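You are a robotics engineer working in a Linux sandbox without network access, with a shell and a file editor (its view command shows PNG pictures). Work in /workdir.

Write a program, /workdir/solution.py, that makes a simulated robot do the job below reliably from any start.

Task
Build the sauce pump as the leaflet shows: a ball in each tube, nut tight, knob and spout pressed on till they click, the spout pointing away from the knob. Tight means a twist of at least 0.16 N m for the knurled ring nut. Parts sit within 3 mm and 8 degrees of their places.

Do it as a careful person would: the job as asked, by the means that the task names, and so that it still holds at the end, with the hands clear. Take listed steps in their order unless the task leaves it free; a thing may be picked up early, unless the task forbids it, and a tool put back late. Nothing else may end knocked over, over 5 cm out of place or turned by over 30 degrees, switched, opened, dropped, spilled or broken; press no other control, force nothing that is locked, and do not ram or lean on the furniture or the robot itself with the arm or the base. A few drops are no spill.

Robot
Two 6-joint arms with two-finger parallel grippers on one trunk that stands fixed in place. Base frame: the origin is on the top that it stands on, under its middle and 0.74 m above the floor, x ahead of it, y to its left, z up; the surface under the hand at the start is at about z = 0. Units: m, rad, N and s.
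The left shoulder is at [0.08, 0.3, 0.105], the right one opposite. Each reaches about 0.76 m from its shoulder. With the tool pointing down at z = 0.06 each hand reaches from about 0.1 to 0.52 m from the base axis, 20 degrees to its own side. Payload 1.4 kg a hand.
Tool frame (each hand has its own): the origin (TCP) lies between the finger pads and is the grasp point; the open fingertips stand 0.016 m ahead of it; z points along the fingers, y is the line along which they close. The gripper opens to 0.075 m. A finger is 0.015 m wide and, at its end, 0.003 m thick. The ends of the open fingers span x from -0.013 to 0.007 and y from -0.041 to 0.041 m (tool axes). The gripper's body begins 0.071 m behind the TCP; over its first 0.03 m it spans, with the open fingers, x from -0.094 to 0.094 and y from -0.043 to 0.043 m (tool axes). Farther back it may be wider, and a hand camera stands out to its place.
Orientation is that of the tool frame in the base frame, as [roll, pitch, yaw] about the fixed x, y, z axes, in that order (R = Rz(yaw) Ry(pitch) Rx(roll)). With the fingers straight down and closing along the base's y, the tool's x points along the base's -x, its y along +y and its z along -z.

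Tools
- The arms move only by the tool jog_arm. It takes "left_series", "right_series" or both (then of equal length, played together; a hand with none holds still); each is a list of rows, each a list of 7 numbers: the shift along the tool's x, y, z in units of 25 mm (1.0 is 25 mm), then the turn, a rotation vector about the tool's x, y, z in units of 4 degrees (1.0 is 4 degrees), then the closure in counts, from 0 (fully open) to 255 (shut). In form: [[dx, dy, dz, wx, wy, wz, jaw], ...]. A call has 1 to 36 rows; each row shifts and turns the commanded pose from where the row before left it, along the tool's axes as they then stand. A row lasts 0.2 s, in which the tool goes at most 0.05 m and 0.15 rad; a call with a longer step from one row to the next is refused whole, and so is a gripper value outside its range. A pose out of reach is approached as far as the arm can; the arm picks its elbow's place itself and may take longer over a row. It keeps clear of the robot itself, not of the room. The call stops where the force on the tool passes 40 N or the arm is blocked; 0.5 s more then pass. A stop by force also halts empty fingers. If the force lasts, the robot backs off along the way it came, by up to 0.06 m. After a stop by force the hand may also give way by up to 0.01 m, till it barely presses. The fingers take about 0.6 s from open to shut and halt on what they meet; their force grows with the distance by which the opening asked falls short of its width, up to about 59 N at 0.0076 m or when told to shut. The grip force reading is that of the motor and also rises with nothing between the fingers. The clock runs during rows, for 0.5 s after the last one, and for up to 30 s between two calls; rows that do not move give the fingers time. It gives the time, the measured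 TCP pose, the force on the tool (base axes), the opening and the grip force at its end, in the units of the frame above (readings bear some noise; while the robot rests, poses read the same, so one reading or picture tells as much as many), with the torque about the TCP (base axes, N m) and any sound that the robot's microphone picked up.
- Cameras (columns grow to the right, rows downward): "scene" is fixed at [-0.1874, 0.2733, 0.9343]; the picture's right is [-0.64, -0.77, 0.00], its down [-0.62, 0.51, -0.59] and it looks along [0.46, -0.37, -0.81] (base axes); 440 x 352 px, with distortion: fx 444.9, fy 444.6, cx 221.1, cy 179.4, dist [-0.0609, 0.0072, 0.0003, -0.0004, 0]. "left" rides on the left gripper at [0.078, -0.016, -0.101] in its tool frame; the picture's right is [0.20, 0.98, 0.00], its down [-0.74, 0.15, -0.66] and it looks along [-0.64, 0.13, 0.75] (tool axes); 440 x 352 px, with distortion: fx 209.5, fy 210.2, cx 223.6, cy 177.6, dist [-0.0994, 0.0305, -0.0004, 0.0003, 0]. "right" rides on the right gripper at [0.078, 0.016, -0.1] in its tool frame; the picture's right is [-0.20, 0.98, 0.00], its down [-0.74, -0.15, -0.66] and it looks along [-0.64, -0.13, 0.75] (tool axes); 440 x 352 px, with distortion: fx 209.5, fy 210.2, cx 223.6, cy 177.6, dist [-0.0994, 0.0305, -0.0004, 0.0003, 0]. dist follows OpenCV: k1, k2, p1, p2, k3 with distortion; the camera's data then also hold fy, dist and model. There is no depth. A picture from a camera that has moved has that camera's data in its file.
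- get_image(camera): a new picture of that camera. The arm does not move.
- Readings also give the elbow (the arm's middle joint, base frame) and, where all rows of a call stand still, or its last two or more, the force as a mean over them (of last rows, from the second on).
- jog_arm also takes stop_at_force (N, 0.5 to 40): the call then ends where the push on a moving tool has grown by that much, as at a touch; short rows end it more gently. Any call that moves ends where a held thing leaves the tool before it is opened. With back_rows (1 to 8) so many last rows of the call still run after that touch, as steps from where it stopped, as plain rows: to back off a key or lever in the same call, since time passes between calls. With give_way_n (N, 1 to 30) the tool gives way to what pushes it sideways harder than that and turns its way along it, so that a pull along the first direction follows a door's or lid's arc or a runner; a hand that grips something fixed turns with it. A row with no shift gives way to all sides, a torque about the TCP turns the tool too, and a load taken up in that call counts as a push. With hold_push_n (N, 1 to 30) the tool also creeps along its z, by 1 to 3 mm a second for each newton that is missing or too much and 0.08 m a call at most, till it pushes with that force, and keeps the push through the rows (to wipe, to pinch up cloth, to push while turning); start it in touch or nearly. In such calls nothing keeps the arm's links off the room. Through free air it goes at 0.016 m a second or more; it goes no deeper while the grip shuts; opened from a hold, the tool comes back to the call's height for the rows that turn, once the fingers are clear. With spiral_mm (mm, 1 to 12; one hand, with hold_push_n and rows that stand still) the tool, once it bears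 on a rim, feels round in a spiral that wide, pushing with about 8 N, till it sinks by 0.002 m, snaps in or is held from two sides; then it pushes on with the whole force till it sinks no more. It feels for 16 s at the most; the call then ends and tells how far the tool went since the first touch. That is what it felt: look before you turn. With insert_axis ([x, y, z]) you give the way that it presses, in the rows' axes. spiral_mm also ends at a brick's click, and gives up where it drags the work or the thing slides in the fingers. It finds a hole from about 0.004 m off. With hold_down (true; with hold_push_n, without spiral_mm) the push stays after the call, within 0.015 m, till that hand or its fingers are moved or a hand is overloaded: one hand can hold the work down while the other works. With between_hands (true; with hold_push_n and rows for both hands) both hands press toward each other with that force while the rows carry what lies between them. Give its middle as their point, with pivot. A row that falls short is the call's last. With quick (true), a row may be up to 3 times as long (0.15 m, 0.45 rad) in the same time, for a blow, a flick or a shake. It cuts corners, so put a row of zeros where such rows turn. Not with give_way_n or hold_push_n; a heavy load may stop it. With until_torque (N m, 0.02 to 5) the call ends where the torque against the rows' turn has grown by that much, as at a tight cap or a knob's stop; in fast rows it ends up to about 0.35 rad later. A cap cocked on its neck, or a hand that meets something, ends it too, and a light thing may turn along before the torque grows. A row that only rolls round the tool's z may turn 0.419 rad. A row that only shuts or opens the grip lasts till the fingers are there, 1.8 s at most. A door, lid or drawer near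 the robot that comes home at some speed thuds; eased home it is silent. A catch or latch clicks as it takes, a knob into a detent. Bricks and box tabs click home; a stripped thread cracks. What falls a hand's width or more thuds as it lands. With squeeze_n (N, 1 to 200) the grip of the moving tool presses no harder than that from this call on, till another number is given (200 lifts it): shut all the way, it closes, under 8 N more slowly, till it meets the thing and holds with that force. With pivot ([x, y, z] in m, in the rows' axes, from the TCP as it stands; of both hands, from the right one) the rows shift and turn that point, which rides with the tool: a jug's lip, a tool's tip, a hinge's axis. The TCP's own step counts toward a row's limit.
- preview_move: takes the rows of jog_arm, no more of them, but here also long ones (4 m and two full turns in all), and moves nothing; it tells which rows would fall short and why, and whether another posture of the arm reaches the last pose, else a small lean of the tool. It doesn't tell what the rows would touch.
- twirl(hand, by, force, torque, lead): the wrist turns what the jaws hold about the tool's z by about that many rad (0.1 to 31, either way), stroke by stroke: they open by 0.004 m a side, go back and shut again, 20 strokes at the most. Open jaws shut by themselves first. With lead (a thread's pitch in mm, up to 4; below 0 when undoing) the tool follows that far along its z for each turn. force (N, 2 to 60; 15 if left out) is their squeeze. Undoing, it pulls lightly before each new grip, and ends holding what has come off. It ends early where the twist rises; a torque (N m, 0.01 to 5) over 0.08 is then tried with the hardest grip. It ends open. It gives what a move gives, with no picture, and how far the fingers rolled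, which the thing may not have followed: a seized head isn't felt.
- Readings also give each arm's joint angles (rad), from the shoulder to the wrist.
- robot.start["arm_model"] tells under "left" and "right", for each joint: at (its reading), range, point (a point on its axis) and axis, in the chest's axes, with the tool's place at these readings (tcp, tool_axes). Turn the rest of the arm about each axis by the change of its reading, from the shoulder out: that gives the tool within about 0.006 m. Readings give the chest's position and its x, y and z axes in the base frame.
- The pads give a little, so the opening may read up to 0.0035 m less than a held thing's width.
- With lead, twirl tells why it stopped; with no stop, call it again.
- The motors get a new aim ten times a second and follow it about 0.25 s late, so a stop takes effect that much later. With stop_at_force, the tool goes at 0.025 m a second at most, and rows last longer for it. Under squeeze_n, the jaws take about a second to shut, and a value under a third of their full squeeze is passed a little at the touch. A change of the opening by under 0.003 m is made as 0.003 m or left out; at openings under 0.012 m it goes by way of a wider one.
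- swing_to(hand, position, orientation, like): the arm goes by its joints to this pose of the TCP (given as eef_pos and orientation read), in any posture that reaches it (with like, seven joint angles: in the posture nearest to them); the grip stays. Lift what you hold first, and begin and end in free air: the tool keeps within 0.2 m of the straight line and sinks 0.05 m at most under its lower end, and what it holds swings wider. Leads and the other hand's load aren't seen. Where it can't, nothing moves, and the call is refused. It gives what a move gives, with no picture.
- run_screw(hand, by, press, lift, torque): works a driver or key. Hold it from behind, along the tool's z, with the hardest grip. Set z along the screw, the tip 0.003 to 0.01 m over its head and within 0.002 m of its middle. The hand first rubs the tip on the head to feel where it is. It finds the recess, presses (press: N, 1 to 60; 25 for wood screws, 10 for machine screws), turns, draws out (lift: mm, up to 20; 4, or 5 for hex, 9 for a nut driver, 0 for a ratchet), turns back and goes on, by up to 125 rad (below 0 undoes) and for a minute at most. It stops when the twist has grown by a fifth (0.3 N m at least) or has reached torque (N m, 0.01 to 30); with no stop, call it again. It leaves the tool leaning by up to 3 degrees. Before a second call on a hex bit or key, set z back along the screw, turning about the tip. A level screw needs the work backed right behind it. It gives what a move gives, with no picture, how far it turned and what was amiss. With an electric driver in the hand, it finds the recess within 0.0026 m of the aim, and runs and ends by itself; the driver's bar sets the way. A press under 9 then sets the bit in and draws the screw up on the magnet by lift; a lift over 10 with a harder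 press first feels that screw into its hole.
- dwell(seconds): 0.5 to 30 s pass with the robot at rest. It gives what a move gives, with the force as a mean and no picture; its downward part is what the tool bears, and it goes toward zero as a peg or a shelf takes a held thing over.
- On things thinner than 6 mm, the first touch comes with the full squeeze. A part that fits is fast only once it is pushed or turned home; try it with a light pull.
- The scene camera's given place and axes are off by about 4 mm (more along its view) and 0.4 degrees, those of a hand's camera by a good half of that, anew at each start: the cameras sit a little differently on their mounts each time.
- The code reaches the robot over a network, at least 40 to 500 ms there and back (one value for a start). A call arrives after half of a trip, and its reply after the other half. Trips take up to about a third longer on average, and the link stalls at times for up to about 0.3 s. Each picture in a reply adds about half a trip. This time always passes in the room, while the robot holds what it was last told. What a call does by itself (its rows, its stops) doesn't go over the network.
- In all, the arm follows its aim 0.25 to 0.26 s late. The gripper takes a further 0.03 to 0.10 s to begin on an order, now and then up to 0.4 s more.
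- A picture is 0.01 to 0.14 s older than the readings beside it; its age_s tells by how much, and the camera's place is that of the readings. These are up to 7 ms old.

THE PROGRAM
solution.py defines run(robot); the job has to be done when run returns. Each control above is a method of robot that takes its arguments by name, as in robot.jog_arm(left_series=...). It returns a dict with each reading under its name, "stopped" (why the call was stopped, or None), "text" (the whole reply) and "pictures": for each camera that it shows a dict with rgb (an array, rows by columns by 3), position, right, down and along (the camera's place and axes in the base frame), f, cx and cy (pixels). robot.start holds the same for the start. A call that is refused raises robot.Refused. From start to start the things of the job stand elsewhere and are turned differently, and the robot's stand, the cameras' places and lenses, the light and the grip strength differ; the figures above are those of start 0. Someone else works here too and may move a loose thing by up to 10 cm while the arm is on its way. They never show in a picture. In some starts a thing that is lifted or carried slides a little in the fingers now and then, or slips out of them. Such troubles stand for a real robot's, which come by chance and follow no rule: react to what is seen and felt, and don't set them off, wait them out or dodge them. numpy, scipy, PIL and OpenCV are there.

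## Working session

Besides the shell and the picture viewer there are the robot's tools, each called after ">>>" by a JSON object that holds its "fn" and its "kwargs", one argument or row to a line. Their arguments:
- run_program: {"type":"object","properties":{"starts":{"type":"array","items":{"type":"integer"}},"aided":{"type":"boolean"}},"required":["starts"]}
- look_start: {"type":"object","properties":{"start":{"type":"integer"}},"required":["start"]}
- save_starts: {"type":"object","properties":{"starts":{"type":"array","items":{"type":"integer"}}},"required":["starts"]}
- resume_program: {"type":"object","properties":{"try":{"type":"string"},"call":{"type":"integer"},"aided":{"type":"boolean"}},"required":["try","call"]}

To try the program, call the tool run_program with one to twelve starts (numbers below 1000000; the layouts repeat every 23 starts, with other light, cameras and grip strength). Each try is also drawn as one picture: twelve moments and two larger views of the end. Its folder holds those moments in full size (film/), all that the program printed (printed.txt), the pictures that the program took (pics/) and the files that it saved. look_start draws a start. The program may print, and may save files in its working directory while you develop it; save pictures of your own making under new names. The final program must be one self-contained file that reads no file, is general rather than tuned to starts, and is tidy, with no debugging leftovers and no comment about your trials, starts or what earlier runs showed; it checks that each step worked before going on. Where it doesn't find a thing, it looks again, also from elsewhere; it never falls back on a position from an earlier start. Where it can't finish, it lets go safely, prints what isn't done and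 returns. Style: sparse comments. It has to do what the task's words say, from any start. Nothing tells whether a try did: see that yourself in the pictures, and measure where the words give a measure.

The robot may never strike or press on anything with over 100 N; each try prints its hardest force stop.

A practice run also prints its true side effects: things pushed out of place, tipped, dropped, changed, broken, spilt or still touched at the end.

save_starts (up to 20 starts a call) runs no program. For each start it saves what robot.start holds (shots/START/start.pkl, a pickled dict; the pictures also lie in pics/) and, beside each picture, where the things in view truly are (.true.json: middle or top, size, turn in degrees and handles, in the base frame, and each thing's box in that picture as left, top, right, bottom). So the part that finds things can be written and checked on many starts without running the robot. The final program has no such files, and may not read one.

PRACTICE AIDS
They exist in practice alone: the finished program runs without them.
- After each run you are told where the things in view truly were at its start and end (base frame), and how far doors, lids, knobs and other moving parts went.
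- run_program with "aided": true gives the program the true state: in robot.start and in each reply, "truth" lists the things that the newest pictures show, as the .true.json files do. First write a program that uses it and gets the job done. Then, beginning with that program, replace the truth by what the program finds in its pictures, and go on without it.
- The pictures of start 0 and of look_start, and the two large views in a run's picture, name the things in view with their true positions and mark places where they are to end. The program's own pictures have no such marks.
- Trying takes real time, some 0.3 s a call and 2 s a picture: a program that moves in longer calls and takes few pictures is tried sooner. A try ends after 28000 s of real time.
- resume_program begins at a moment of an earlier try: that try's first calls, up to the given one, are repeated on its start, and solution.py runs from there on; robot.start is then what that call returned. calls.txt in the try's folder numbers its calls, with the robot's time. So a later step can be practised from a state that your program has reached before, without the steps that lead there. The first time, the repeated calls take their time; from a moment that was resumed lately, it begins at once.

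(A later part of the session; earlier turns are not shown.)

```bash
cd /workdir; python3 -c "
import json,collections,pickle,numpy as np
for i in range(40):
    d=pickle.load(open(f'shots/{i}/start.pkl','rb'))
    s=d['pictures']['scene'];l=d['pictures']['left']
    t=json.load(open(f'shots/{i}/pics/000_scene.true.json'))['things']
    c=[o for o in t if o['name']=='sauce crock'][0]
    print(i,np.round(d['left_eef_pos'],2),np.round(d['right_eef_pos'],2),np.round(s['position'],2),round(s['f']),round(l['f']),s['rgb'].shape[:2],l['rgb'].shape[:2],c['centre'][:2],c['foot_top_z'][0])
"
cat > solution.py <<'E'
import numpy as np
from scipy.spatial.transform import Rotation as Ro
def run(robot):
    r=robot.start
    def show(tag,r,h='right'):
        print(tag,r['time'],r[h+'_eef_pos'],r[h+'_orientation'],r[h+'_ft_force'],r['stopped'],list(r['pictures'].keys()))
    show('s',r)
    for i in range(3):
        r=robot.jog_arm(right_series=[[0,0,0,0,0,0,0]]); show('z',r)
    print(r['text'])
    r=robot.jog_arm(right_series=[[0,0,-1,0,0,0,0]]*6,left_series=[[0,0,-1,0,0,0,0]]*6); show('up',r)
    r=robot.dwell(seconds=1);show('dw',r)
    for i in range(6):
        r=robot.jog_arm(right_series=[[0,0.04,0,0,0,0,0]]); show('y1',r)
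    for i in range(6):
        r=robot.jog_arm(right_series=[[0,-0.04,0,0,0,0,0]]); show('y-1',r)
    for i in range(6):
        r=robot.jog_arm(right_series=[[0.04,0,0,0,0,0,0]]); show('x1',r)
    for i in range(6):
        r=robot.jog_arm(right_series=[[0,0,0.04,0,0,0,0]]); show('z1',r)
    for i in range(6):
        r=robot.jog_arm(right_series=[[0,0,-0.04,0,0,0,0]]); show('z-1',r)
    n=np.array([np.cos(np.radians(15)),np.sin(np.radians(15)),0])
    t=np.array([-n[1],n[0],0])
    for hand,ss in (('left',(0.15,0.05)),('right',(-0.05,-0.15))):
      for s in ss:
        for dn,z in ((0.09,0.24),(0.135,0.17),(0.185,0.10)):
            p=np.array([0.637,-0.023,0])+t*s-n*dn+[0,0,z]
            R=Ro.from_euler('z',15,degrees=True)*Ro.from_euler('y',-15,degrees=True)*Ro.from_euler('xyz',[np.pi,0,np.pi])
            try:
                r=robot.swing_to(hand=hand,position=list(p),orientation=list(R.as_euler('xyz')))
            except robot.Refused as e:
                print(e);continue
            print(np.round(p,4),np.round(R.as_euler('xyz'),3));show('sw',r,hand)
            r=robot.get_image(camera=hand)
      r=robot.swing_to(hand=hand,position=[0.3,0.35 if hand=='left' else -0.35,0.25],orientation=[np.pi,0,np.pi])
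    print(r['text'])
E
```

```text
0 [0.4  0.29 0.12] [ 0.4  -0.3   0.12] [-0.19  0.27  0.93] 445 210 (352, 440) (352, 440) [0.359, -0.099] 0.0
1 [0.4  0.29 0.11] [ 0.23 -0.5   0.12] [-0.14  0.22  1.  ] 409 210 (352, 440) (352, 440) [0.19, -0.102] 0.0
2 [0.4  0.3  0.12] [ 0.31 -0.3   0.29] [0.85 0.63 0.95] 335 210 (352, 440) (352, 440) [0.491, 0.14] 0.0
3 [0.4  0.3  0.11] [ 0.4  -0.3   0.12] [-0.27  0.28  0.8 ] 375 210 (352, 440) (352, 440) [0.32, -0.086] 0.0
4 [0.4  0.3  0.12] [ 0.39 -0.29  0.12] [-0.16  0.48  0.75] 432 210 (352, 440) (352, 440) [0.338, -0.092] 0.0
5 [0.4  0.3  0.11] [ 0.21 -0.51  0.12] [-0.4   0.66  1.  ] 445 210 (352, 440) (352, 440) [0.354, -0.182] 0.0
6 [0.4  0.3  0.11] [ 0.4  -0.3   0.12] [-0.19  0.22  0.93] 367 210 (352, 440) (352, 440) [0.141, -0.14] 0.0
7 [0.39 0.3  0.13] [ 0.4  -0.3   0.13] [-0.18  0.38  0.88] 426 210 (352, 440) (352, 440) [0.305, -0.122] 0.0
8 [0.4  0.3  0.11] [ 0.4  -0.3   0.12] [-0.09 -0.    0.62] 208 210 (352, 440) (352, 440) [0.359, -0.099] 0.0
9 [0.4  0.29 0.11] [ 0.4  -0.3   0.12] [ 0.07 -0.27  1.08] 398 210 (352, 440) (352, 440) [0.23, -0.119] 0.0
10 [0.4  0.29 0.11] [ 0.4  -0.3   0.12] [-0.22  0.36  0.82] 426 210 (352, 440) (352, 440) [0.358, -0.096] 0.0
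11 [0.4  0.29 0.11] [ 0.4  -0.3   0.12] [-0.13  0.48  0.85] 402 210 (352, 440) (352, 440) [0.306, -0.118] 0.0
12 [0.4  0.3  0.11] [ 0.4  -0.3   0.12] [-0.05  0.23  1.01] 416 210 (352, 440) (352, 440) [0.359, -0.17] 0.0
13 [0.4  0.3  0.11] [ 0.23 -0.5   0.12] [-0.33  0.36  0.78] 417 210 (352, 440) (352, 440) [0.259, -0.068] 0.0
14 [0.4  0.3  0.11] [ 0.4  -0.3   0.12] [-0.38  0.59  1.13] 445 210 (352, 440) (352, 440) [0.3, -0.13] 0.0
15 [0.4  0.3  0.11] [ 0.4  -0.3   0.12] [-0.37  0.56  1.13] 445 210 (352, 440) (352, 440) [0.177, -0.086] 0.0
16 [0.4  0.3  0.11] [ 0.4  -0.3   0.12] [-0.17  0.38  0.85] 404 210 (352, 440) (352, 440) [0.18, -0.136] 0.0
17 [0.4  0.3  0.11] [ 0.4  -0.3   0.12] [-0.36  0.59  1.11] 445 210 (352, 440) (352, 440) [0.296, -0.088] 0.0
18 [0.4  0.3  0.12] [ 0.4  -0.3   0.12] [-0.64  0.46  0.85] 445 210 (352, 440) (352, 440) [0.248, -0.154] 0.0
19 [0.4  0.3  0.11] [ 0.4  -0.3   0.12] [-0.09  0.23  0.96] 391 210 (352, 440) (352, 440) [0.172, -0.026] 0.0
20 [0.4  0.3  0.11] [ 0.4  -0.29  0.12] [-0.3   0.48  0.81] 410 210 (352, 440) (352, 440) [0.295, -0.054] 0.0
21 [0.4  0.29 0.11] [ 0.4  -0.3   0.12] [-0.85 -2.38  1.54] 445 210 (352, 440) (352, 440) [0.276, -0.091] 0.0
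22 [0.4  0.3  0.11] [ 0.4  -0.3   0.12] [-0.25  0.45  0.75] 393 210 (352, 440) (352, 440) [0.245, -0.175] 0.0
23 [0.4  0.29 0.12] [ 0.4  -0.3   0.12] [-0.37  0.35  0.72] 411 210 (352, 440) (352, 440) [0.359, -0.099] 0.0
24 [0.4  0.3  0.11] [ 0.23 -0.5   0.12] [-0.22  0.31  0.9 ] 410 210 (352, 440) (352, 440) [0.19, -0.102] 0.0
25 [0.4  0.29 0.12] [ 0.31 -0.3   0.29] [1.03 0.62 0.83] 336 210 (352, 440) (352, 440) [0.491, 0.14] 0.0
26 [0.4  0.3  0.11] [ 0.4  -0.3   0.12] [-0.43  0.61  0.96] 445 210 (352, 440) (352, 440) [0.32, -0.086] 0.0
27 [0.4  0.3  0.12] [ 0.39 -0.3   0.12] [-0.3   0.56  1.11] 445 210 (352, 440) (352, 440) [0.338, -0.092] 0.0
28 [0.4  0.3  0.11] [ 0.21 -0.51  0.12] [-0.21  0.51  0.71] 372 210 (352, 440) (352, 440) [0.354, -0.182] 0.0
29 [0.4  0.3  0.11] [ 0.4  -0.3   0.12] [-0.38  0.25  0.75] 408 210 (352, 440) (352, 440) [0.141, -0.14] 0.0
30 [0.39 0.29 0.13] [ 0.4  -0.3   0.13] [-0.12  0.31  0.96] 397 210 (352, 440) (352, 440) [0.305, -0.122] 0.0
31 [0.4  0.3  0.11] [ 0.4  -0.3   0.12] [-0.31  0.59  1.15] 445 210 (352, 440) (352, 440) [0.359, -0.099] 0.0
32 [0.4  0.29 0.11] [ 0.4  -0.3   0.12] [-0.13  0.17  0.97] 445 210 (352, 440) (352, 440) [0.23, -0.119] 0.0
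33 [0.4  0.29 0.11] [ 0.4  -0.3   0.12] [-0.25  0.25  0.87] 445 210 (352, 440) (352, 440) [0.358, -0.096] 0.0
34 [0.4  0.29 0.11] [ 0.4  -0.3   0.12] [-0.28  0.37  0.82] 424 210 (352, 440) (352, 440) [0.306, -0.118] 0.0
35 [0.4  0.3  0.11] [ 0.4  -0.3   0.12] [-0.13  0.4   0.85] 408 210 (352, 440) (352, 440) [0.359, -0.17] 0.0
36 [0.4  0.3  0.11] [ 0.23 -0.5   0.12] [-0.29  0.44  0.75] 417 210 (352, 440) (352, 440) [0.259, -0.068] 0.0
37 [0.4  0.3  0.11] [ 0.4  -0.3   0.12] [-0.41  0.39  0.68] 351 210 (352, 440) (352, 440) [0.3, -0.13] 0.0
38 [0.4  0.3  0.11] [ 0.4  -0.3   0.12] [-0.07  0.41  0.95] 351 210 (352, 440) (352, 440) [0.177, -0.086] 0.0
39 [0.4  0.29 0.11] [ 0.4  -0.29  0.12] [-0.23  0.26  0.88] 414 210 (352, 440) (352, 440) [0.18, -0.136] 0.0
```

>>> {"fn": "run_program", "kwargs": {
  "starts": [0],
  "aided": true
}}

```text
start 0: the program crashed; ended at 32 s after 43 calls; force stops 0; side effects: none; picture: runs/004_start0/film.png
truly, at the start (base frame, m): sauce crock middle [0.359, -0.099, 0.055], turned -75.0 degrees; pump body middle [0.179, 0.056, 0.065], turned 158.0 degrees; valve ball middle [0.424, -0.326, 0.017], turned -98.0 degrees; valve ball middle [0.368, -0.292, 0.017], turned -168.0 degrees; pump spring middle [0.335, -0.472, 0.013], turned -74.0 degrees; plunger middle [0.364, 0.116, 0.058], turned -99.0 degrees; pump lid middle [0.408, 0.304, 0.009], turned 178.0 degrees; portion collar middle [0.225, -0.038, 0.007], turned -4.0 degrees; portion collar middle [0.24, -0.237, 0.007], turned 46.0 degrees; knurled ring nut middle [0.282, 0.207, 0.012], turned 13.0 degrees; pump knob middle [0.524, -0.23, 0.016], turned -75.0 degrees; pump spout middle [0.367, -0.384, 0.015], turned 114.0 degrees; parts board middle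 [0.449, -0.4, 0.014], turned -80.0 degrees; leaflet middle [0.637, -0.023, 0.133], turned -75.0 degrees
truly, at the end (base frame, m): sauce crock middle [0.359, -0.099, 0.055], turned -75.0 degrees; pump body middle [0.179, 0.056, 0.065], turned 158.0 degrees; valve ball middle [0.424, -0.326, 0.017], turned -98.0 degrees; valve ball middle [0.368, -0.292, 0.017], turned -168.0 degrees; pump spring middle [0.335, -0.472, 0.013], turned -74.0 degrees; plunger middle [0.364, 0.116, 0.058], turned -99.0 degrees; pump lid middle [0.408, 0.304, 0.009], turned 178.0 degrees; portion collar middle [0.225, -0.038, 0.007], turned -4.0 degrees; portion collar middle [0.24, -0.237, 0.007], turned 46.0 degrees; pump knob middle [0.524, -0.23, 0.016], turned -75.0 degrees; pump spout middle [0.367, -0.384, 0.015], turned 114.0 degrees; parts board middle [0.449, -0.4, 0.014], turned -80.0 degrees; leaflet middle [0.637, -0.023, 0.133], turned -75.0 degrees
 15.0 [0.4005, -0.2944, 0.1464] [3.136, -0.011, 3.136] [0.8, 0.6, 1.4] None []
x1 15.9 [0.4004, -0.2944, 0.1465] [3.136, -0.011, 3.136] [1.7, 1.0, 0.3] None []
x1 16.7 [0.399, -0.2945, 0.1445] [3.136, -0.019, 3.136] [2.9, 0.3, 2.3] None []
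x1 17.6 [0.3988, -0.2945, 0.1446] [3.136, -0.019, 3.136] [6.8, 0.8, 2.6] None []
x1 18.4 [0.3962, -0.295, 0.1424] [3.136, -0.031, 3.135] [4.3, 0.1, 0.8] None []
x1 19.2 [0.395, -0.2952, 0.1424] [3.136, -0.033, 3.135] [5.9, 0.4, 1.6] None []
x1 20.0 [0.3938, -0.2951, 0.1422] [3.136, -0.037, 3.135] [5.3, 0.4, 1.8] None []
z1 20.8 [0.3923, -0.2954, 0.1411] [3.137, -0.038, 3.134] [-0.4, 1.3, -0.8] None []
z1 21.6 [0.3924, -0.2953, 0.1403] [3.137, -0.038, 3.134] [3.3, 0.9, 1.0] None []
z1 22.4 [0.3926, -0.2953, 0.1398] [3.136, -0.036, 3.135] [5.8, 1.1, 1.3] None []
z1 23.2 [0.3927, -0.2951, 0.1381] [3.136, -0.039, 3.135] [5.6, 0.7, 2.2] None []
z1 24.1 [0.393, -0.2951, 0.1372] [3.136, -0.039, 3.135] [5.4, 0.8, 1.9] None []
z1 24.9 [0.3927, -0.2952, 0.1364] [3.136, -0.039, 3.135] [5.4, 0.4, 1.2] None []
z-1 25.7 [0.3923, -0.2952, 0.1365] [3.136, -0.041, 3.135] [2.1, 0.0, 0.5] None []
z-1 26.5 [0.3922, -0.2952, 0.1366] [3.136, -0.041, 3.135] [2.3, 0.8, -0.3] None []
z-1 27.3 [0.392, -0.2949, 0.1365] [3.136, -0.042, 3.135] [-3.7, 0.8, -2.8] None []
z-1 28.2 [0.3934, -0.2947, 0.1388] [3.136, -0.033, 3.136] [5.0, 0.5, 0.5] None []
z-1 29.1 [0.3928, -0.2951, 0.1389] [3.136, -0.036, 3.135] [-0.9, -0.1, -1.7] None []
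z-1 29.9 [0.3928, -0.2953, 0.1391] [3.136, -0.036, 3.135] [-1.4, 1.1, -1.9] None []
it found no way there; nothing moved
it found no way there; nothing moved
[0.4195 0.074  0.1   ] [-3.142  0.262 -2.88 ]
sw 31.3 [0.4176, 0.0712, 0.1044] [-3.128, 0.26, -2.89] [0.2, -1.5, 0.6] None []
it found no way there; nothing moved
it found no way there; nothing moved
it found no way there; nothing moved
Traceback (most recent call last):
  File "solution.py", line 36, in run
    r=robot.swing_to(hand=hand,position=[0.3,0.35 if hand=='left' else -0.35,0.25],orientation=[np.pi,0,np.pi])
Refused: it found no way there; nothing moved
```

```bash
cd /workdir; head -42 runs/004_start0/printed.txt | cut -c1-200; ls runs/004_start0 runs/004_start0/*/; head -5 runs/004_start0/calls.txt
```

```text
s 0.0 [0.3984, -0.296, 0.1194] [3.136, -0.028, 3.136] [-0.4, 0.0, 0.5] None ['scene', 'right', 'left']
z 0.8 [0.3985, -0.2958, 0.1193] [3.136, -0.026, 3.138] [-0.1, -0.5, -0.1] None []
z 1.6 [0.3985, -0.2958, 0.1193] [3.136, -0.026, 3.138] [0.1, 0.0, -0.2] None []
z 2.4 [0.3985, -0.2958, 0.1193] [3.136, -0.026, 3.138] [-0.1, 1.0, -0.8] None []
time: 2.4
left_eef_pos: [0.3979, 0.2945, 0.1196]
left_orientation: [-3.133, -0.012, -3.14]
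left_ft_force: [-0.2, -0.8, -0.4]
left_mean force: [0.01, 0.06, -0.03]
left_wrist_torque: [-0.03, -0.02, 0.03]
left_gripper_width: 0.0749
left_gripper_force: 0.0
left_joint angles: [0.01, 0.442, 0.0, 1.307, 1.403, 1.562, 0.01]
left_elbow: [0.1929, 0.2988, 0.3438]
right_eef_pos: [0.3985, -0.2958, 0.1193]
right_orientation: [3.136, -0.026, 3.138]
right_ft_force: [-0.1, 1.0, -0.8]
right_mean force: [-0.07, 0.27, -0.34]
right_wrist_torque: [0.02, 0.03, 0.01]
right_gripper_width: 0.0749
right_gripper_force: 0.0
right_joint angles: [0.009, 0.459, 0.0, 1.286, 1.422, 1.566, 0.012]
right_elbow: [0.1969, -0.2989, 0.3417]
right joints allow a turn about the tool's z of: [2.094, -2.094]
chest position: [0.0, -0.0, 0.105]
chest axes: [[1.0, 0.0, 0.0], [0.0, 1.0, 0.0], [0.0, 0.0, 1.0]]
up 3.4 [0.3985, -0.2957, 0.1468] [3.136, -0.014, 3.138] [-6.0, -0.6, -2.2] None []
dw 5.1 [0.3986, -0.2957, 0.1468] [3.137, -0.012, 3.138] [-5.2, -0.1, -2.8] None []
y1 5.9 [0.4001, -0.2953, 0.1464] [3.137, -0.012, 3.138] [-6.4, 0.2, -2.9] None []
y1 6.8 [0.3999, -0.2946, 0.1465] [3.137, -0.012, 3.14] [-4.2, -0.2, -1.4] None []
y1 7.6 [0.4, -0.2946, 0.1464] [3.137, -0.012, 3.14] [-4.8, -0.2, -2.2] None []
y1 8.4 [0.4, -0.2944, 0.1464] [3.137, -0.012, 3.14] [-4.5, 0.1, -1.3] None []
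y1 9.2 [0.4002, -0.2932, 0.1466] [3.136, -0.013, -3.141] [-4.2, -0.4, -2.1] None []
y1 10.0 [0.4002, -0.2921, 0.1464] [3.136, -0.013, -3.141] [-4.1, -0.2, -1.6] None []
y-1 10.8 [0.4002, -0.2923, 0.1464] [3.136, -0.013, -3.141] [-4.1, -0.3, -1.8] None []
y-1 11.6 [0.4, -0.2927, 0.1463] [3.136, -0.013, 3.14] [-4.1, -0.6, -2.2] None []
y-1 12.5 [0.4005, -0.2931, 0.1464] [3.136, -0.009, 3.138] [1.7, -0.4, 0.5] None []
y-1 13.3 [0.4005, -0.2939, 0.1467] [3.136, -0.011, 3.138] [-0.4, 0.3, 0.2] None []
y-1 14.1 [0.4005, -0.2939, 0.1466] [3.136, -0.011, 3.136] [-0.7, 1.2, 0.1] None []
y-1 15.0 [0.4005, -0.2944, 0.1464] [3.136, -0.011, 3.136] [0.8, 0.6, 1.4] None []
x1 15.9 [0.4004, -0.2944, 0.1465] [3.136, -0.011, 3.136] [1.7, 1.0, 0.3] None []
x1 16.7 [0.399, -0.2945, 0.1445] [3.136, -0.019, 3.136] [2.9, 0.3, 2.3] None []
runs/004_start0:
calls.txt
film
film.png
pics
printed.txt
solution.py

runs/004_start0/film/:
00_0s.png
01_5s.png
02_5s.png
03_11s.png
04_11s.png
05_16s.png
06_16s.png
07_22s.png
08_22s.png
09_27s.png
10_27s.png
11_32s.png

runs/004_start0/pics/:
000_left.json
000_left.png
000_right.json
000_right.png
000_scene.json
000_scene.png
044_left.json
044_left.png
1 0.8 s jog_arm
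2 1.6 s jog_arm
3 2.4 s jog_arm
4 3.4 s jog_arm
5 5.1 s dwell
```

```bash
cd /workdir; mkdir -p dev; cat > dev/kin.py <<'E'
import numpy as np
from scipy.spatial.transform import Rotation as Ro
SIDE={'left':1.0,'right':-1.0}
QLO=np.array([-2.583,-1.535,0.035,-1.535,0.035,-2.059]); QHI=np.array([3.019,2.059,3.054,1.535,3.106,2.059])
def rx(a): c,s=np.cos(a),np.sin(a); return np.array([[1,0,0],[0,c,-s],[0,s,c]])
def ry(a): c,s=np.cos(a),np.sin(a); return np.array([[c,0,s],[0,1,0],[-s,0,c]])
def rz(a): c,s=np.cos(a),np.sin(a); return np.array([[c,-s,0],[s,c,0],[0,0,1]])
def fk(hand,q,G=(0.02,0.264,0.245,0.06,0.074,0.1663,0.044)):
    s=SIDE[hand]
    R=rz(-s*q[0]); p=np.array([0.06,0.3*s,0.105])+R[:,0]*G[0]
    R=R@ry(q[1]); p=p+R[:,2]*G[1]
    R=R@ry(q[2]); p=p+R@[-G[3],0,G[2]]
    R=R@ry(q[3]); p=p+R[:,2]*G[4]
    R=R@rx(-s*(q[4]-np.pi/2))@rz(-s*q[5])
    return p+R@[G[6],0,G[5]],R
def ik(hand,p,R):
    s=SIDE[hand]
    w=p-R@[0.044,0,0.1663]-[0.06,0.3*s,0.105]
    az=np.arctan2(w[1],w[0]); A=rz(az); M=A.T@R; w=A.T@w
    z=M[:,2]; pitch=np.arctan2(z[0],z[2])%(2*np.pi)
    if pitch>1.75*np.pi: pitch-=2*np.pi
    b=-np.arcsin(np.clip(z[1],-1,1))
    N=(ry(pitch)@rx(b)).T@M; c=np.arctan2(N[1,0],N[0,0])
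    x=w[0]-0.02-0.074*np.sin(pitch); h=w[2]-0.074*np.cos(pitch)
    L1,L2=0.264,np.hypot(0.245,0.06)
    k=(x*x+h*h-L1*L1-L2*L2)/(2*L1*L2)
    if abs(k)>1: return None
    e=np.arccos(k); q2=np.arctan2(x,h)-np.arctan2(L2*np.sin(e),L1+L2*np.cos(e)); q3=e+np.arctan2(0.06,0.245)
    return np.array([-s*az,q2,q3,pitch-q2-q3,np.pi/2-s*b,-s*c])
def margin(q): return -1 if q is None else min((q-QLO).min(),(QHI-q).min())
DOWN=np.diag([-1.,1,-1])
E
python3 -c "
import sys;sys.path.insert(0,'dev')
from kin import *
import pickle
np.set_printoptions(precision=4,suppress=True)
for i in (0,1,2,5):
  d=pickle.load(open(f'shots/{i}/start.pkl','rb'))
  for h in SIDE:
    q=np.delete(d[h+'_joint angles'],2);p,R=fk(h,q);Rm=Ro.from_euler('xyz',d[h+'_orientation']).as_matrix()
    print(p-d[h+'_eef_pos'],Ro.from_matrix(R.T@Rm).as_rotvec(),q,ik(h,np.array(d[h+'_eef_pos']),Rm)-q)
for tilt in (-15,0,10,20,30,45,60):
  o=[]
  for x in np.arange(0.15,0.75,0.05):
    zs=[z for z in np.arange(0,0.6,0.005) if margin(ik('right',np.array([x,-0.3,z]),ry(-np.radians(tilt))@DOWN))>0.02]
    o.append('%.2f:%s'%(x,'%.2f-%.3f'%(min(zs),max(zs)) if zs else '-'))
  print(tilt,*o)
"
```

```text
[-0.0002  0.0004 -0.0006] [-0.0001 -0.0005 -0.0006] [0.009 0.442 1.309 1.403 1.562 0.01 ] [ 0.0009  0.0005 -0.0031  0.0021  0.0001  0.0015]
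[ 0.0002 -0.0003 -0.0002] [-0.0011  0.0025  0.0006] [0.007 0.459 1.286 1.422 1.566 0.012] [ 0.0002  0.002  -0.0032  0.0037 -0.0012  0.0008]
[-0.      0.0002  0.0001] [-0.     -0.0005  0.0006] [0.009 0.44  1.34  1.381 1.562 0.009] [ 0.0007 -0.0004  0.0008 -0.0009  0.      0.0001]
[-0.0003  0.0001 -0.0002] [ 0.0014 -0.0023  0.0006] [-0.75   0.093  1.759  1.292  1.576 -0.747] [ 0.0003 -0.0013  0.0004 -0.0018 -0.0005  0.0009]
[-0.0001  0.0001  0.0003] [-0.0001  0.0005 -0.0006] [0.009 0.443 1.288 1.424 1.562 0.01 ] [ 0.0001  0.0011 -0.0003 -0.0003  0.0001  0.0007]
[0.0003 0.     0.    ] [ 0.0007 -0.0005  0.0017] [ 0.012 -0.171  1.293  1.517  1.567  0.012] [ 0.0001 -0.0018  0.0017 -0.0005  0.0008  0.0018]
[-0.0001 -0.0004 -0.0004] [-0.0001 -0.0025 -0.0006] [0.009 0.442 1.346 1.368 1.562 0.01 ] [-0.0012 -0.0021  0.001  -0.0014  0.0001 -0.0006]
[0.0001 0.0001 0.0002] [-0.0006 -0.0007  0.0004] [-0.824  0.073  1.768  1.302  1.58  -0.826] [-0.001   0.0001  0.0005 -0.0006 -0.0009 -0.0006]
-15 0.15:0.00-0.115 0.20:0.00-0.125 0.25:0.00-0.125 0.30:0.00-0.115 0.35:0.00-0.095 0.40:0.00-0.060 0.45:0.00-0.005 0.50:- 0.55:- 0.60:- 0.65:- 0.70:-
0 0.15:0.00-0.135 0.20:0.00-0.160 0.25:0.00-0.170 0.30:0.00-0.170 0.35:0.00-0.165 0.40:0.00-0.145 0.45:0.00-0.115 0.50:0.00-0.060 0.55:- 0.60:- 0.65:- 0.70:-
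10 0.15:0.00-0.155 0.20:0.00-0.185 0.25:0.00-0.205 0.30:0.00-0.210 0.35:0.00-0.210 0.40:0.00-0.195 0.45:0.00-0.175 0.50:0.00-0.135 0.55:0.00-0.065 0.60:- 0.65:- 0.70:-
20 0.15:0.00-0.175 0.20:0.00-0.215 0.25:0.00-0.240 0.30:0.00-0.250 0.35:0.00-0.255 0.40:0.00-0.245 0.45:0.00-0.230 0.50:0.00-0.200 0.55:0.00-0.145 0.60:0.00-0.055 0.65:- 0.70:-
30 0.15:0.00-0.205 0.20:0.00-0.250 0.25:0.00-0.280 0.30:0.00-0.295 0.35:0.00-0.300 0.40:0.00-0.295 0.45:0.00-0.280 0.50:0.00-0.255 0.55:0.00-0.215 0.60:0.00-0.145 0.65:0.00-0.040 0.70:-
45 0.15:0.08-0.270 0.20:0.00-0.320 0.25:0.00-0.350 0.30:0.00-0.365 0.35:0.00-0.375 0.40:0.00-0.370 0.45:0.00-0.360 0.50:0.00-0.335 0.55:0.00-0.295 0.60:0.00-0.250 0.65:0.00-0.185 0.70:0.00-0.090
60 0.15:- 0.20:0.12-0.400 0.25:0.04-0.425 0.30:0.04-0.440 0.35:0.00-0.445 0.40:0.00-0.440 0.45:0.00-0.425 0.50:0.00-0.405 0.55:0.00-0.375 0.60:0.00-0.340 0.65:0.00-0.290 0.70:0.00-0.225
```

View /workdir/runs/004_start0/pics/044_left.png

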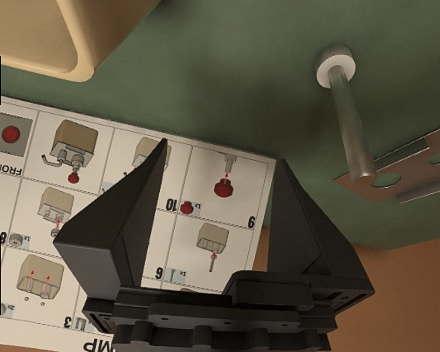

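```bash
cd /workdir; cat dev/kin.py > solution.py; cat >> solution.py <<'E'
def run(robot):
    n=np.array([np.cos(np.radians(15)),np.sin(np.radians(15)),0])
    t=np.array([-n[1],n[0],0])
    def sw(hand,p,R):
        print(margin(ik(hand,np.array(p),R)))
        try:
            r=robot.swing_to(hand=hand,position=list(map(float,p)),orientation=list(Ro.from_matrix(R).as_euler('xyz')))
            print(np.round(p,4),r[hand+'_eef_pos'],r['stopped'])
            return True
        except robot.Refused as e:
            print(e)
    for hand,ss in (('left',(0.15,0.05)),('right',(-0.15,-0.05))):
      sw(hand,[0.35,0.3*SIDE[hand],0.28],ry(-0.7)@DOWN)
      for s in ss:
        for u in (0.27,0.18,0.09):
            a=np.radians(36)
            P=np.array([0.637,-0.023,0])+t*s+n*(-0.0965+u*np.sin(a))+[0,0,u*np.cos(a)]
            nn=-n*np.cos(a)+[0,0,np.sin(a)]
            R=rz(np.radians(15))@ry(-np.radians(38))@DOWN
            c=P+nn*0.17
            p=c-R@[0.078,-0.016*SIDE[hand],-0.101]
            if sw(hand,p,R): r=robot.get_image(camera=hand)
      sw(hand,[0.35,0.3*SIDE[hand],0.28],ry(-0.7)@DOWN)
E
```

```text
(no output)
```

>>> {"fn": "run_program", "kwargs": {
  "starts": [0],
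  "aided": true
}}

```text
start 0: the program ran to its end; ended at 11 s after 19 calls; force stops 0; side effects: none; picture: runs/005_start0/film.png
truly, at the start (base frame, m): sauce crock middle [0.359, -0.099, 0.055], turned -75.0 degrees; pump body middle [0.179, 0.056, 0.065], turned 158.0 degrees; valve ball middle [0.424, -0.326, 0.017], turned -98.0 degrees; valve ball middle [0.368, -0.292, 0.017], turned -168.0 degrees; pump spring middle [0.335, -0.472, 0.013], turned -74.0 degrees; plunger middle [0.364, 0.116, 0.058], turned -99.0 degrees; pump lid middle [0.408, 0.304, 0.009], turned 178.0 degrees; portion collar middle [0.225, -0.038, 0.007], turned -4.0 degrees; portion collar middle [0.24, -0.237, 0.007], turned 46.0 degrees; knurled ring nut middle [0.282, 0.207, 0.012], turned 13.0 degrees; pump knob middle [0.524, -0.23, 0.016], turned -75.0 degrees; pump spout middle [0.367, -0.384, 0.015], turned 114.0 degrees; parts board middle [0.449, -0.4, 0.014], turned -80.0 degrees; leaflet middle [0.637, -0.023, 0.133], turned -75.0 degrees
truly, at the end (base frame, m): sauce crock middle [0.359, -0.099, 0.055], turned -75.0 degrees; pump body middle [0.179, 0.056, 0.065], turned 158.0 degrees; pump spring middle [0.335, -0.472, 0.013], turned -74.0 degrees; plunger middle [0.364, 0.116, 0.058], turned -99.0 degrees; pump lid middle [0.408, 0.304, 0.009], turned 178.0 degrees; portion collar middle [0.225, -0.038, 0.007], turned -4.0 degrees; portion collar middle [0.24, -0.237, 0.007], turned 46.0 degrees; knurled ring nut middle [0.282, 0.207, 0.012], turned 13.0 degrees; pump knob middle [0.524, -0.23, 0.016], turned -75.0 degrees; pump spout middle [0.367, -0.384, 0.015], turned 114.0 degrees; parts board middle [0.449, -0.4,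 0.014], turned -80.0 degrees; leaflet middle [0.637, -0.023, 0.133], turned -75.0 degrees
0.355467428422112
[0.35 0.3  0.28] [0.3525, 0.2983, 0.2797] None
-1
it found no way there; nothing moved
-1
it found no way there; nothing moved
0.580146512306116
[0.5385 0.1225 0.1412] [0.535, 0.1238, 0.1438] None
-1
it found no way there; nothing moved
-1
it found no way there; nothing moved
-1
it found no way there; nothing moved
0.355467428422112
[0.35 0.3  0.28] [0.3524, 0.3001, 0.2789] None
0.355467428422112
[ 0.35 -0.3   0.28] [0.3483, -0.2982, 0.285] None
-1
it found no way there; nothing moved
-1
it found no way there; nothing moved
0.5279853463053039
[ 0.6244 -0.1982  0.1412] [0.6256, -0.2003, 0.1433] None
-1
it found no way there; nothing moved
-1
it found no way there; nothing moved
0.5233446941175275
[ 0.5986 -0.1016  0.1412] [0.5982, -0.0972, 0.148] None
0.355467428422112
[ 0.35 -0.3   0.28] [0.3518, -0.2998, 0.2842] None
```

```bash
cd /workdir; cat dev/kin.py > solution.py; cat >> solution.py <<'E'
def run(robot):
    n=np.array([np.cos(np.radians(15)),np.sin(np.radians(15)),0])
    t=np.array([-n[1],n[0],0])
    def sw(hand,p,R):
        try:
            r=robot.swing_to(hand=hand,position=list(map(float,p)),orientation=list(Ro.from_matrix(R).as_euler('xyz')))
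            return True
        except robot.Refused as e:
            print(e)
    for hand,ss in (('left',(0.15,0.05)),('right',(-0.15,-0.05))):
      sw(hand,[0.35,0.3*SIDE[hand],0.28],ry(-0.7)@DOWN)
      for s in ss:
        for u in (0.25,0.15,0.05):
            a=np.radians(36)
            P=np.array([0.637,-0.023,0])+t*s+n*(-0.0965+u*np.sin(a))+[0,0,u*np.cos(a)]
            for tilt in range(30,90,3):
                R=rz(np.radians(15-20*SIDE[hand]*0))@ry(-np.radians(tilt))@DOWN
                c=P-R@np.array([-np.sin(0.3),0.05*SIDE[hand],np.cos(0.3)])*0.165
                p=c-R@[0.078,-0.016*SIDE[hand],-0.101]
                if margin(ik(hand,p,R))>0.05: break
            print(tilt,p)
            if sw(hand,p,R): r=robot.get_image(camera=hand)
      sw(hand,[0.35,0.3*SIDE[hand],0.28],ry(-0.7)@DOWN)
E
```

```text
(no output)
```

>>> {"fn": "run_program", "kwargs": {
  "starts": [0]
}}

```text
start 0: the program ran to its end; ended at 21 s after 28 calls; force stops 0; side effects: none; picture: runs/006_start0/film.png
truly, at the start (base frame, m): sauce crock middle [0.359, -0.099, 0.055], turned -75.0 degrees; pump body middle [0.179, 0.056, 0.065], turned 158.0 degrees; valve ball middle [0.424, -0.326, 0.017], turned -98.0 degrees; valve ball middle [0.368, -0.292, 0.017], turned -168.0 degrees; pump spring middle [0.335, -0.472, 0.013], turned -74.0 degrees; plunger middle [0.364, 0.116, 0.058], turned -99.0 degrees; pump lid middle [0.408, 0.304, 0.009], turned 178.0 degrees; portion collar middle [0.225, -0.038, 0.007], turned -4.0 degrees; portion collar middle [0.24, -0.237, 0.007], turned 46.0 degrees; knurled ring nut middle [0.282, 0.207, 0.012], turned 13.0 degrees; pump knob middle [0.524, -0.23, 0.016], turned -75.0 degrees; pump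 spout middle [0.367, -0.384, 0.015], turned 114.0 degrees; parts board middle [0.449, -0.4, 0.014], turned -80.0 degrees; leaflet middle [0.637, -0.023, 0.133], turned -75.0 degrees
truly, at the end (base frame, m): sauce crock middle [0.359, -0.099, 0.055], turned -75.0 degrees; pump body middle [0.179, 0.056, 0.065], turned 158.0 degrees; pump spring middle [0.335, -0.472, 0.013], turned -74.0 degrees; plunger middle [0.364, 0.116, 0.058], turned -99.0 degrees; pump lid middle [0.408, 0.304, 0.009], turned 178.0 degrees; portion collar middle [0.225, -0.038, 0.007], turned -4.0 degrees; portion collar middle [0.24, -0.237, 0.007], turned 46.0 degrees; knurled ring nut middle [0.282, 0.207, 0.012], turned 13.0 degrees; pump knob middle [0.524, -0.23, 0.016], turned -75.0 degrees; pump spout middle [0.367, -0.384, 0.015], turned 114.0 degrees; parts board middle [0.449, -0.4, 0.014], turned -80.0 degrees
60 [0.61164777 0.13352171 0.25589137]
42 [0.5725095  0.12303464 0.18300205]
30 [0.5284559  0.11123051 0.1041139 ]
72 [0.62748449 0.03423753 0.24756214]
57 [0.58351105 0.02245488 0.17671777]
39 [0.54475365 0.01206987 0.10286183]
66 [ 0.68807177 -0.17263018  0.25199926]
48 [ 0.64802789 -0.1833599   0.1809747 ]
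30 [ 0.61011331 -0.19351908  0.1041139 ]
66 [ 0.66218986 -0.0760376   0.25199926]
48 [ 0.62214599 -0.08676732  0.1809747 ]
30 [ 0.5842314 -0.0969265  0.1041139]
```

```bash
cd /workdir; python3 -c "
import cv2,numpy as np,glob
fs=sorted(glob.glob('runs/006_start0/pics/*.png'))[3:]
print(fs)
ims=[cv2.resize(cv2.imread(f)[:200,60:400][::-1,::-1],None,fx=1.6,fy=1.6,interpolation=cv2.INTER_CUBIC) for f in fs]
cv2.imwrite('v/a.png',np.hstack([np.vstack(ims[i*3:i*3+3]) for i in (0,1,3,2)]))
"
```

```text
['runs/006_start0/pics/003_left.png', 'runs/006_start0/pics/005_left.png', 'runs/006_start0/pics/008_left.png', 'runs/006_start0/pics/010_left.png', 'runs/006_start0/pics/012_left.png', 'runs/006_start0/pics/014_left.png', 'runs/006_start0/pics/019_right.png', 'runs/006_start0/pics/021_right.png', 'runs/006_start0/pics/023_right.png', 'runs/006_start0/pics/026_right.png', 'runs/006_start0/pics/028_right.png', 'runs/006_start0/pics/030_right.png']
```

View /workdir/v/a.png

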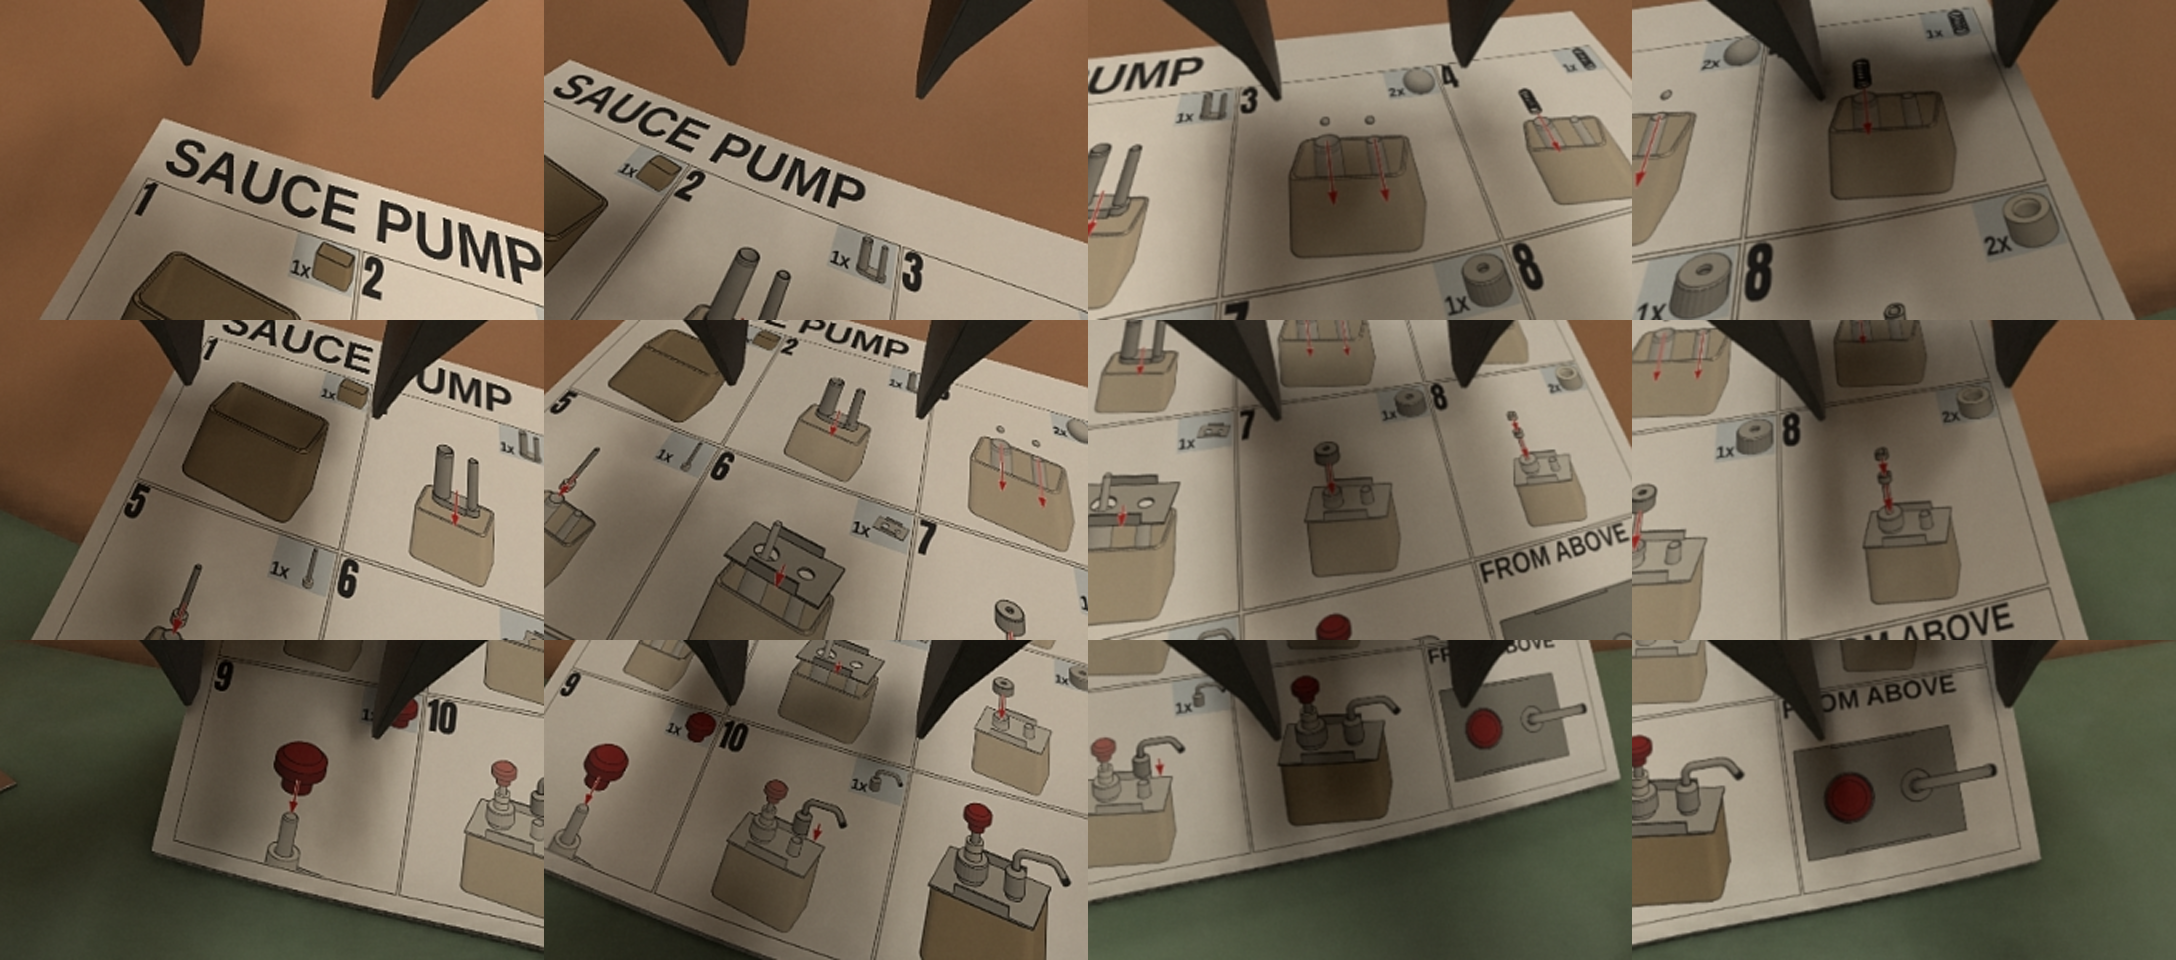

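```bash
cd /workdir; cat > dev/log.py <<'E'
import pickle as _pk
class Logged:
    def __init__(s,robot):
        s.r=robot; s.start=robot.start; s.Refused=robot.Refused; s.f=open('log.pkl','wb'); s.put('start',{},robot.start)
    def put(s,n,a,r):
        _pk.dump((n,a,r),s.f); s.f.flush()
    def __getattr__(s,n):
        def f(**a):
            r=getattr(s.r,n)(**a); s.put(n,a,r); return r
        return f
E
cat dev/kin.py dev/log.py > solution.py; cat >> solution.py <<'E'
HP=np.array([[x,y,z] for x,y,z in [(0,.04,.016),(0,-.04,.016),(0,0,.016),(-.02,.045,-.03),(-.02,-.045,-.03),(0,0,-.03)]+[(x,y,z) for x in (-.094,-.045,0,.05,.1) for y in (-.05,0,.05) for z in (-.071,-.11)]+[(-.044+a,b,z) for a in(-.035,.035) for b in(-.035,.035) for z in (-.14,-.18,-.24)]])
def clear(p,R,things,m=0.02):
    P=p+HP@R.T
    if P[:,2].min()<0.04: return False
    for o in things:
        c=np.array(o['centre']);s=np.array(o['size'])/2
        if o['tilt']>5: s=np.array([s.max(),s.max(),0.02])
        L=np.abs((P-c)@rz(np.radians(o['yaw'])))-s
        if np.linalg.norm(np.maximum(L,0),axis=1).min()<m: return False
    return True
def run(robot):
    robot=Logged(robot)
    things=robot.start['truth']; print(type(things))
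    if isinstance(things,dict): things=things['things']
    rng=np.random.default_rng(1)
    def sw(hand,p,R):
        try:
            r=robot.swing_to(hand=hand,position=list(map(float,p)),orientation=list(Ro.from_matrix(R).as_euler('xyz')))
            if r['stopped']: print(r['stopped'])
            return True
        except robot.Refused as e:
            print(e)
    park={h:([0.2,0.45*SIDE[h],0.28],rz(0.7*SIDE[h])@ry(-0.7)@DOWN) for h in SIDE}
    for h in SIDE:
        sw(h,[0.35,0.3*SIDE[h],0.28],ry(-0.7)@DOWN);sw(h,*park[h])
    for h in SIDE:
      for o in things:
        if o['name']=='leaflet' or o['centre'][1]*SIDE[h]<-0.11: continue
        k=0
        for it in range(3000):
            P=np.array(o['centre']);big=max(o['size'])>0.1
            R=rz(rng.uniform(-2,2))@ry(-rng.uniform(-0.2,1.0))@rx(rng.uniform(-.4,.4))@DOWN
            c=P-R@np.array([-np.sin(0.35),0.05*SIDE[h],np.cos(0.35)])*(rng.uniform(.19,.24) if big else rng.uniform(.145,.17))
            p=c-R@[0.078,-0.016*SIDE[h],-0.101]
            if margin(ik(h,p,R))<0.08 or not clear(p,R,things) or np.hypot(*p[:2])<0.13: continue
            up=p.copy();up[2]=0.24
            if margin(ik(h,up,R))<0.03 or not all(clear(p+(up-p)*t,R,things) for t in (.3,.6,1)): continue
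            if sw(h,up,R):
                if sw(h,p,R):
                    r=robot.get_image(camera=h); robot.put('note',{'name':o['name']},None)
                    sw(h,up,R)
                    k+=1
            if k>=4: break
      sw(h,*park[h])
E
```

```text
(no output)
```

>>> {"fn": "run_program", "kwargs": {
  "starts": [0],
  "aided": true
}}

```text
start 0: the program ran to its end; ended at 246 s after 256 calls; force stops 0; side effects: none; picture: runs/007_start0/film.png
truly, at the start (base frame, m): sauce crock middle [0.359, -0.099, 0.055], turned -75.0 degrees; pump body middle [0.179, 0.056, 0.065], turned 158.0 degrees; valve ball middle [0.424, -0.326, 0.017], turned -98.0 degrees; valve ball middle [0.368, -0.292, 0.017], turned -168.0 degrees; pump spring middle [0.335, -0.472, 0.013], turned -74.0 degrees; plunger middle [0.364, 0.116, 0.058], turned -99.0 degrees; pump lid middle [0.408, 0.304, 0.009], turned 178.0 degrees; portion collar middle [0.225, -0.038, 0.007], turned -4.0 degrees; portion collar middle [0.24, -0.237, 0.007], turned 46.0 degrees; knurled ring nut middle [0.282, 0.207, 0.012], turned 13.0 degrees; pump knob middle [0.524, -0.23, 0.016], turned -75.0 degrees; pump spout middle [0.367, -0.384, 0.015], turned 114.0 degrees; parts board middle [0.449, -0.4, 0.014], turned -80.0 degrees; leaflet middle [0.637, -0.023, 0.133], turned -75.0 degrees
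truly, at the end (base frame, m): sauce crock middle [0.359, -0.099, 0.055], turned -75.0 degrees; pump body middle [0.179, 0.056, 0.065], turned 158.0 degrees; valve ball middle [0.368, -0.292, 0.017], turned -168.0 degrees; pump spring middle [0.335, -0.472, 0.013], turned -74.0 degrees; plunger middle [0.364, 0.116, 0.058], turned -99.0 degrees; pump lid middle [0.408, 0.304, 0.009], turned 178.0 degrees; portion collar middle [0.225, -0.038, 0.007], turned -4.0 degrees; portion collar middle [0.24, -0.237, 0.007], turned 46.0 degrees; knurled ring nut middle [0.282, 0.207, 0.012], turned 13.0 degrees; pump knob middle [0.524, -0.23, 0.016], turned -75.0 degrees; pump spout middle [0.367, -0.384, 0.015], turned 114.0 degrees; parts board middle [0.449, -0.4, 0.014], turned -80.0 degrees
<class 'list'>
it found no way there; nothing moved
it found no way there; nothing moved
it found no way there; nothing moved
it found no way there; nothing moved
it found no way there; nothing moved
```

```bash
cd /workdir; ls runs/007_start0; cat > dev/util.py <<'E'
import pickle,cv2,numpy as np,glob
np.set_printoptions(precision=4,suppress=True,linewidth=170)
def load(run):
    if isinstance(run,int): run=glob.glob(f'/workdir/runs/{run:03d}_*')[0]
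    f=open(run+'/log.pkl','rb');L=[]
    while True:
        try: L.append(pickle.load(f))
        except (EOFError,pickle.UnpicklingError): break
    return L
def sheet(ims,n,name='a',fx=1):
    ims=[cv2.resize(i,None,fx=fx,fy=fx,interpolation=cv2.INTER_CUBIC) if fx!=1 else i for i in ims]
    H=max(i.shape[0] for i in ims);W=max(i.shape[1] for i in ims)
    ims=[cv2.copyMakeBorder(i,0,H-i.shape[0],0,W-i.shape[1],cv2.BORDER_CONSTANT) for i in ims]
    while len(ims)%n: ims.append(np.zeros_like(ims[0]))
    cv2.imwrite(f'/workdir/v/{name}.png',np.vstack([np.hstack(ims[i:i+n]) for i in range(0,len(ims),n)])[:,:,::-1])
def label(im,t):
    im=np.ascontiguousarray(im).copy();cv2.putText(im,str(t),(2,11),0,0.4,(255,255,0),1,cv2.LINE_AA);return im
E
python3 -c "
import sys;sys.path.insert(0,'dev')
from util import *
L=load(7)
S=[(L[i][1]['camera'],L[i][2],L[i+1][1]['name']) for i in range(len(L)) if L[i][0]=='get_image']
print(len(S),[(i,s[0][0],s[2][-6:]) for i,s in enumerate(S)]);print(S[0][1].keys())
def cr(i): 
    h,r,n=S[i];return label(r['pictures'][h]['rgb'][:220,90:350][::-1,::-1],i)
sheet([cr(i) for i,s in enumerate(S) if s[2] in('sauce crock','pump body')],4,'a',1.7)
sheet([cr(i)[60:,50:210] for i,s in enumerate(S) if s[2] in('pump spring','knurled ring nut','pump knob','pump spout')],4,'b',2.4)
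"
```

```text
calls.txt
film
film.png
log.pkl
pics
printed.txt
solution.py
60 [(0, 'l', ' crock'), (1, 'l', ' crock'), (2, 'l', ' crock'), (3, 'l', ' crock'), (4, 'l', 'p body'), (5, 'l', 'p body'), (6, 'l', 'p body'), (7, 'l', 'p body'), (8, 'l', 'lunger'), (9, 'l', 'lunger'), (10, 'l', 'lunger'), (11, 'l', 'lunger'), (12, 'l', 'mp lid'), (13, 'l', 'mp lid'), (14, 'l', 'mp lid'), (15, 'l', 'mp lid'), (16, 'l', 'ng nut'), (17, 'l', 'ng nut'), (18, 'l', 'ng nut'), (19, 'l', 'ng nut'), (20, 'r', ' crock'), (21, 'r', ' crock'), (22, 'r', ' crock'), (23, 'r', ' crock'), (24, 'r', 'p body'), (25, 'r', 'p body'), (26, 'r', 'p body'), (27, 'r', 'p body'), (28, 'r', 'e ball'), (29, 'r', 'e ball'), (30, 'r', 'e ball'), (31, 'r', 'e ball'), (32, 'r', 'e ball'), (33, 'r', 'e ball'), (34, 'r', 'e ball'), (35, 'r', 'e ball'), (36, 'r', 'spring'), (37, 'r', 'spring'), (38, 'r', 'spring'), (39, 'r', 'spring'), (40, 'r', 'collar'), (41, 'r', 'collar'), (42, 'r', 'collar'), (43, 'r', 'collar'), (44, 'r', 'collar'), (45, 'r', 'collar'), (46, 'r', 'collar'), (47, 'r', 'collar'), (48, 'r', 'p knob'), (49, 'r', 'p knob'), (50, 'r', 'p knob'), (51, 'r', 'p knob'), (52, 'r', ' spout'), (53, 'r', ' spout'), (54, 'r', ' spout'), (55, 'r', ' spout'), (56, 'r', ' board'), (57, 'r', ' board'), (58, 'r', ' board'), (59, 'r', ' board')]
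dict_keys(['stopped', 'text', 'taken', 'truth', 'pictures'])
```

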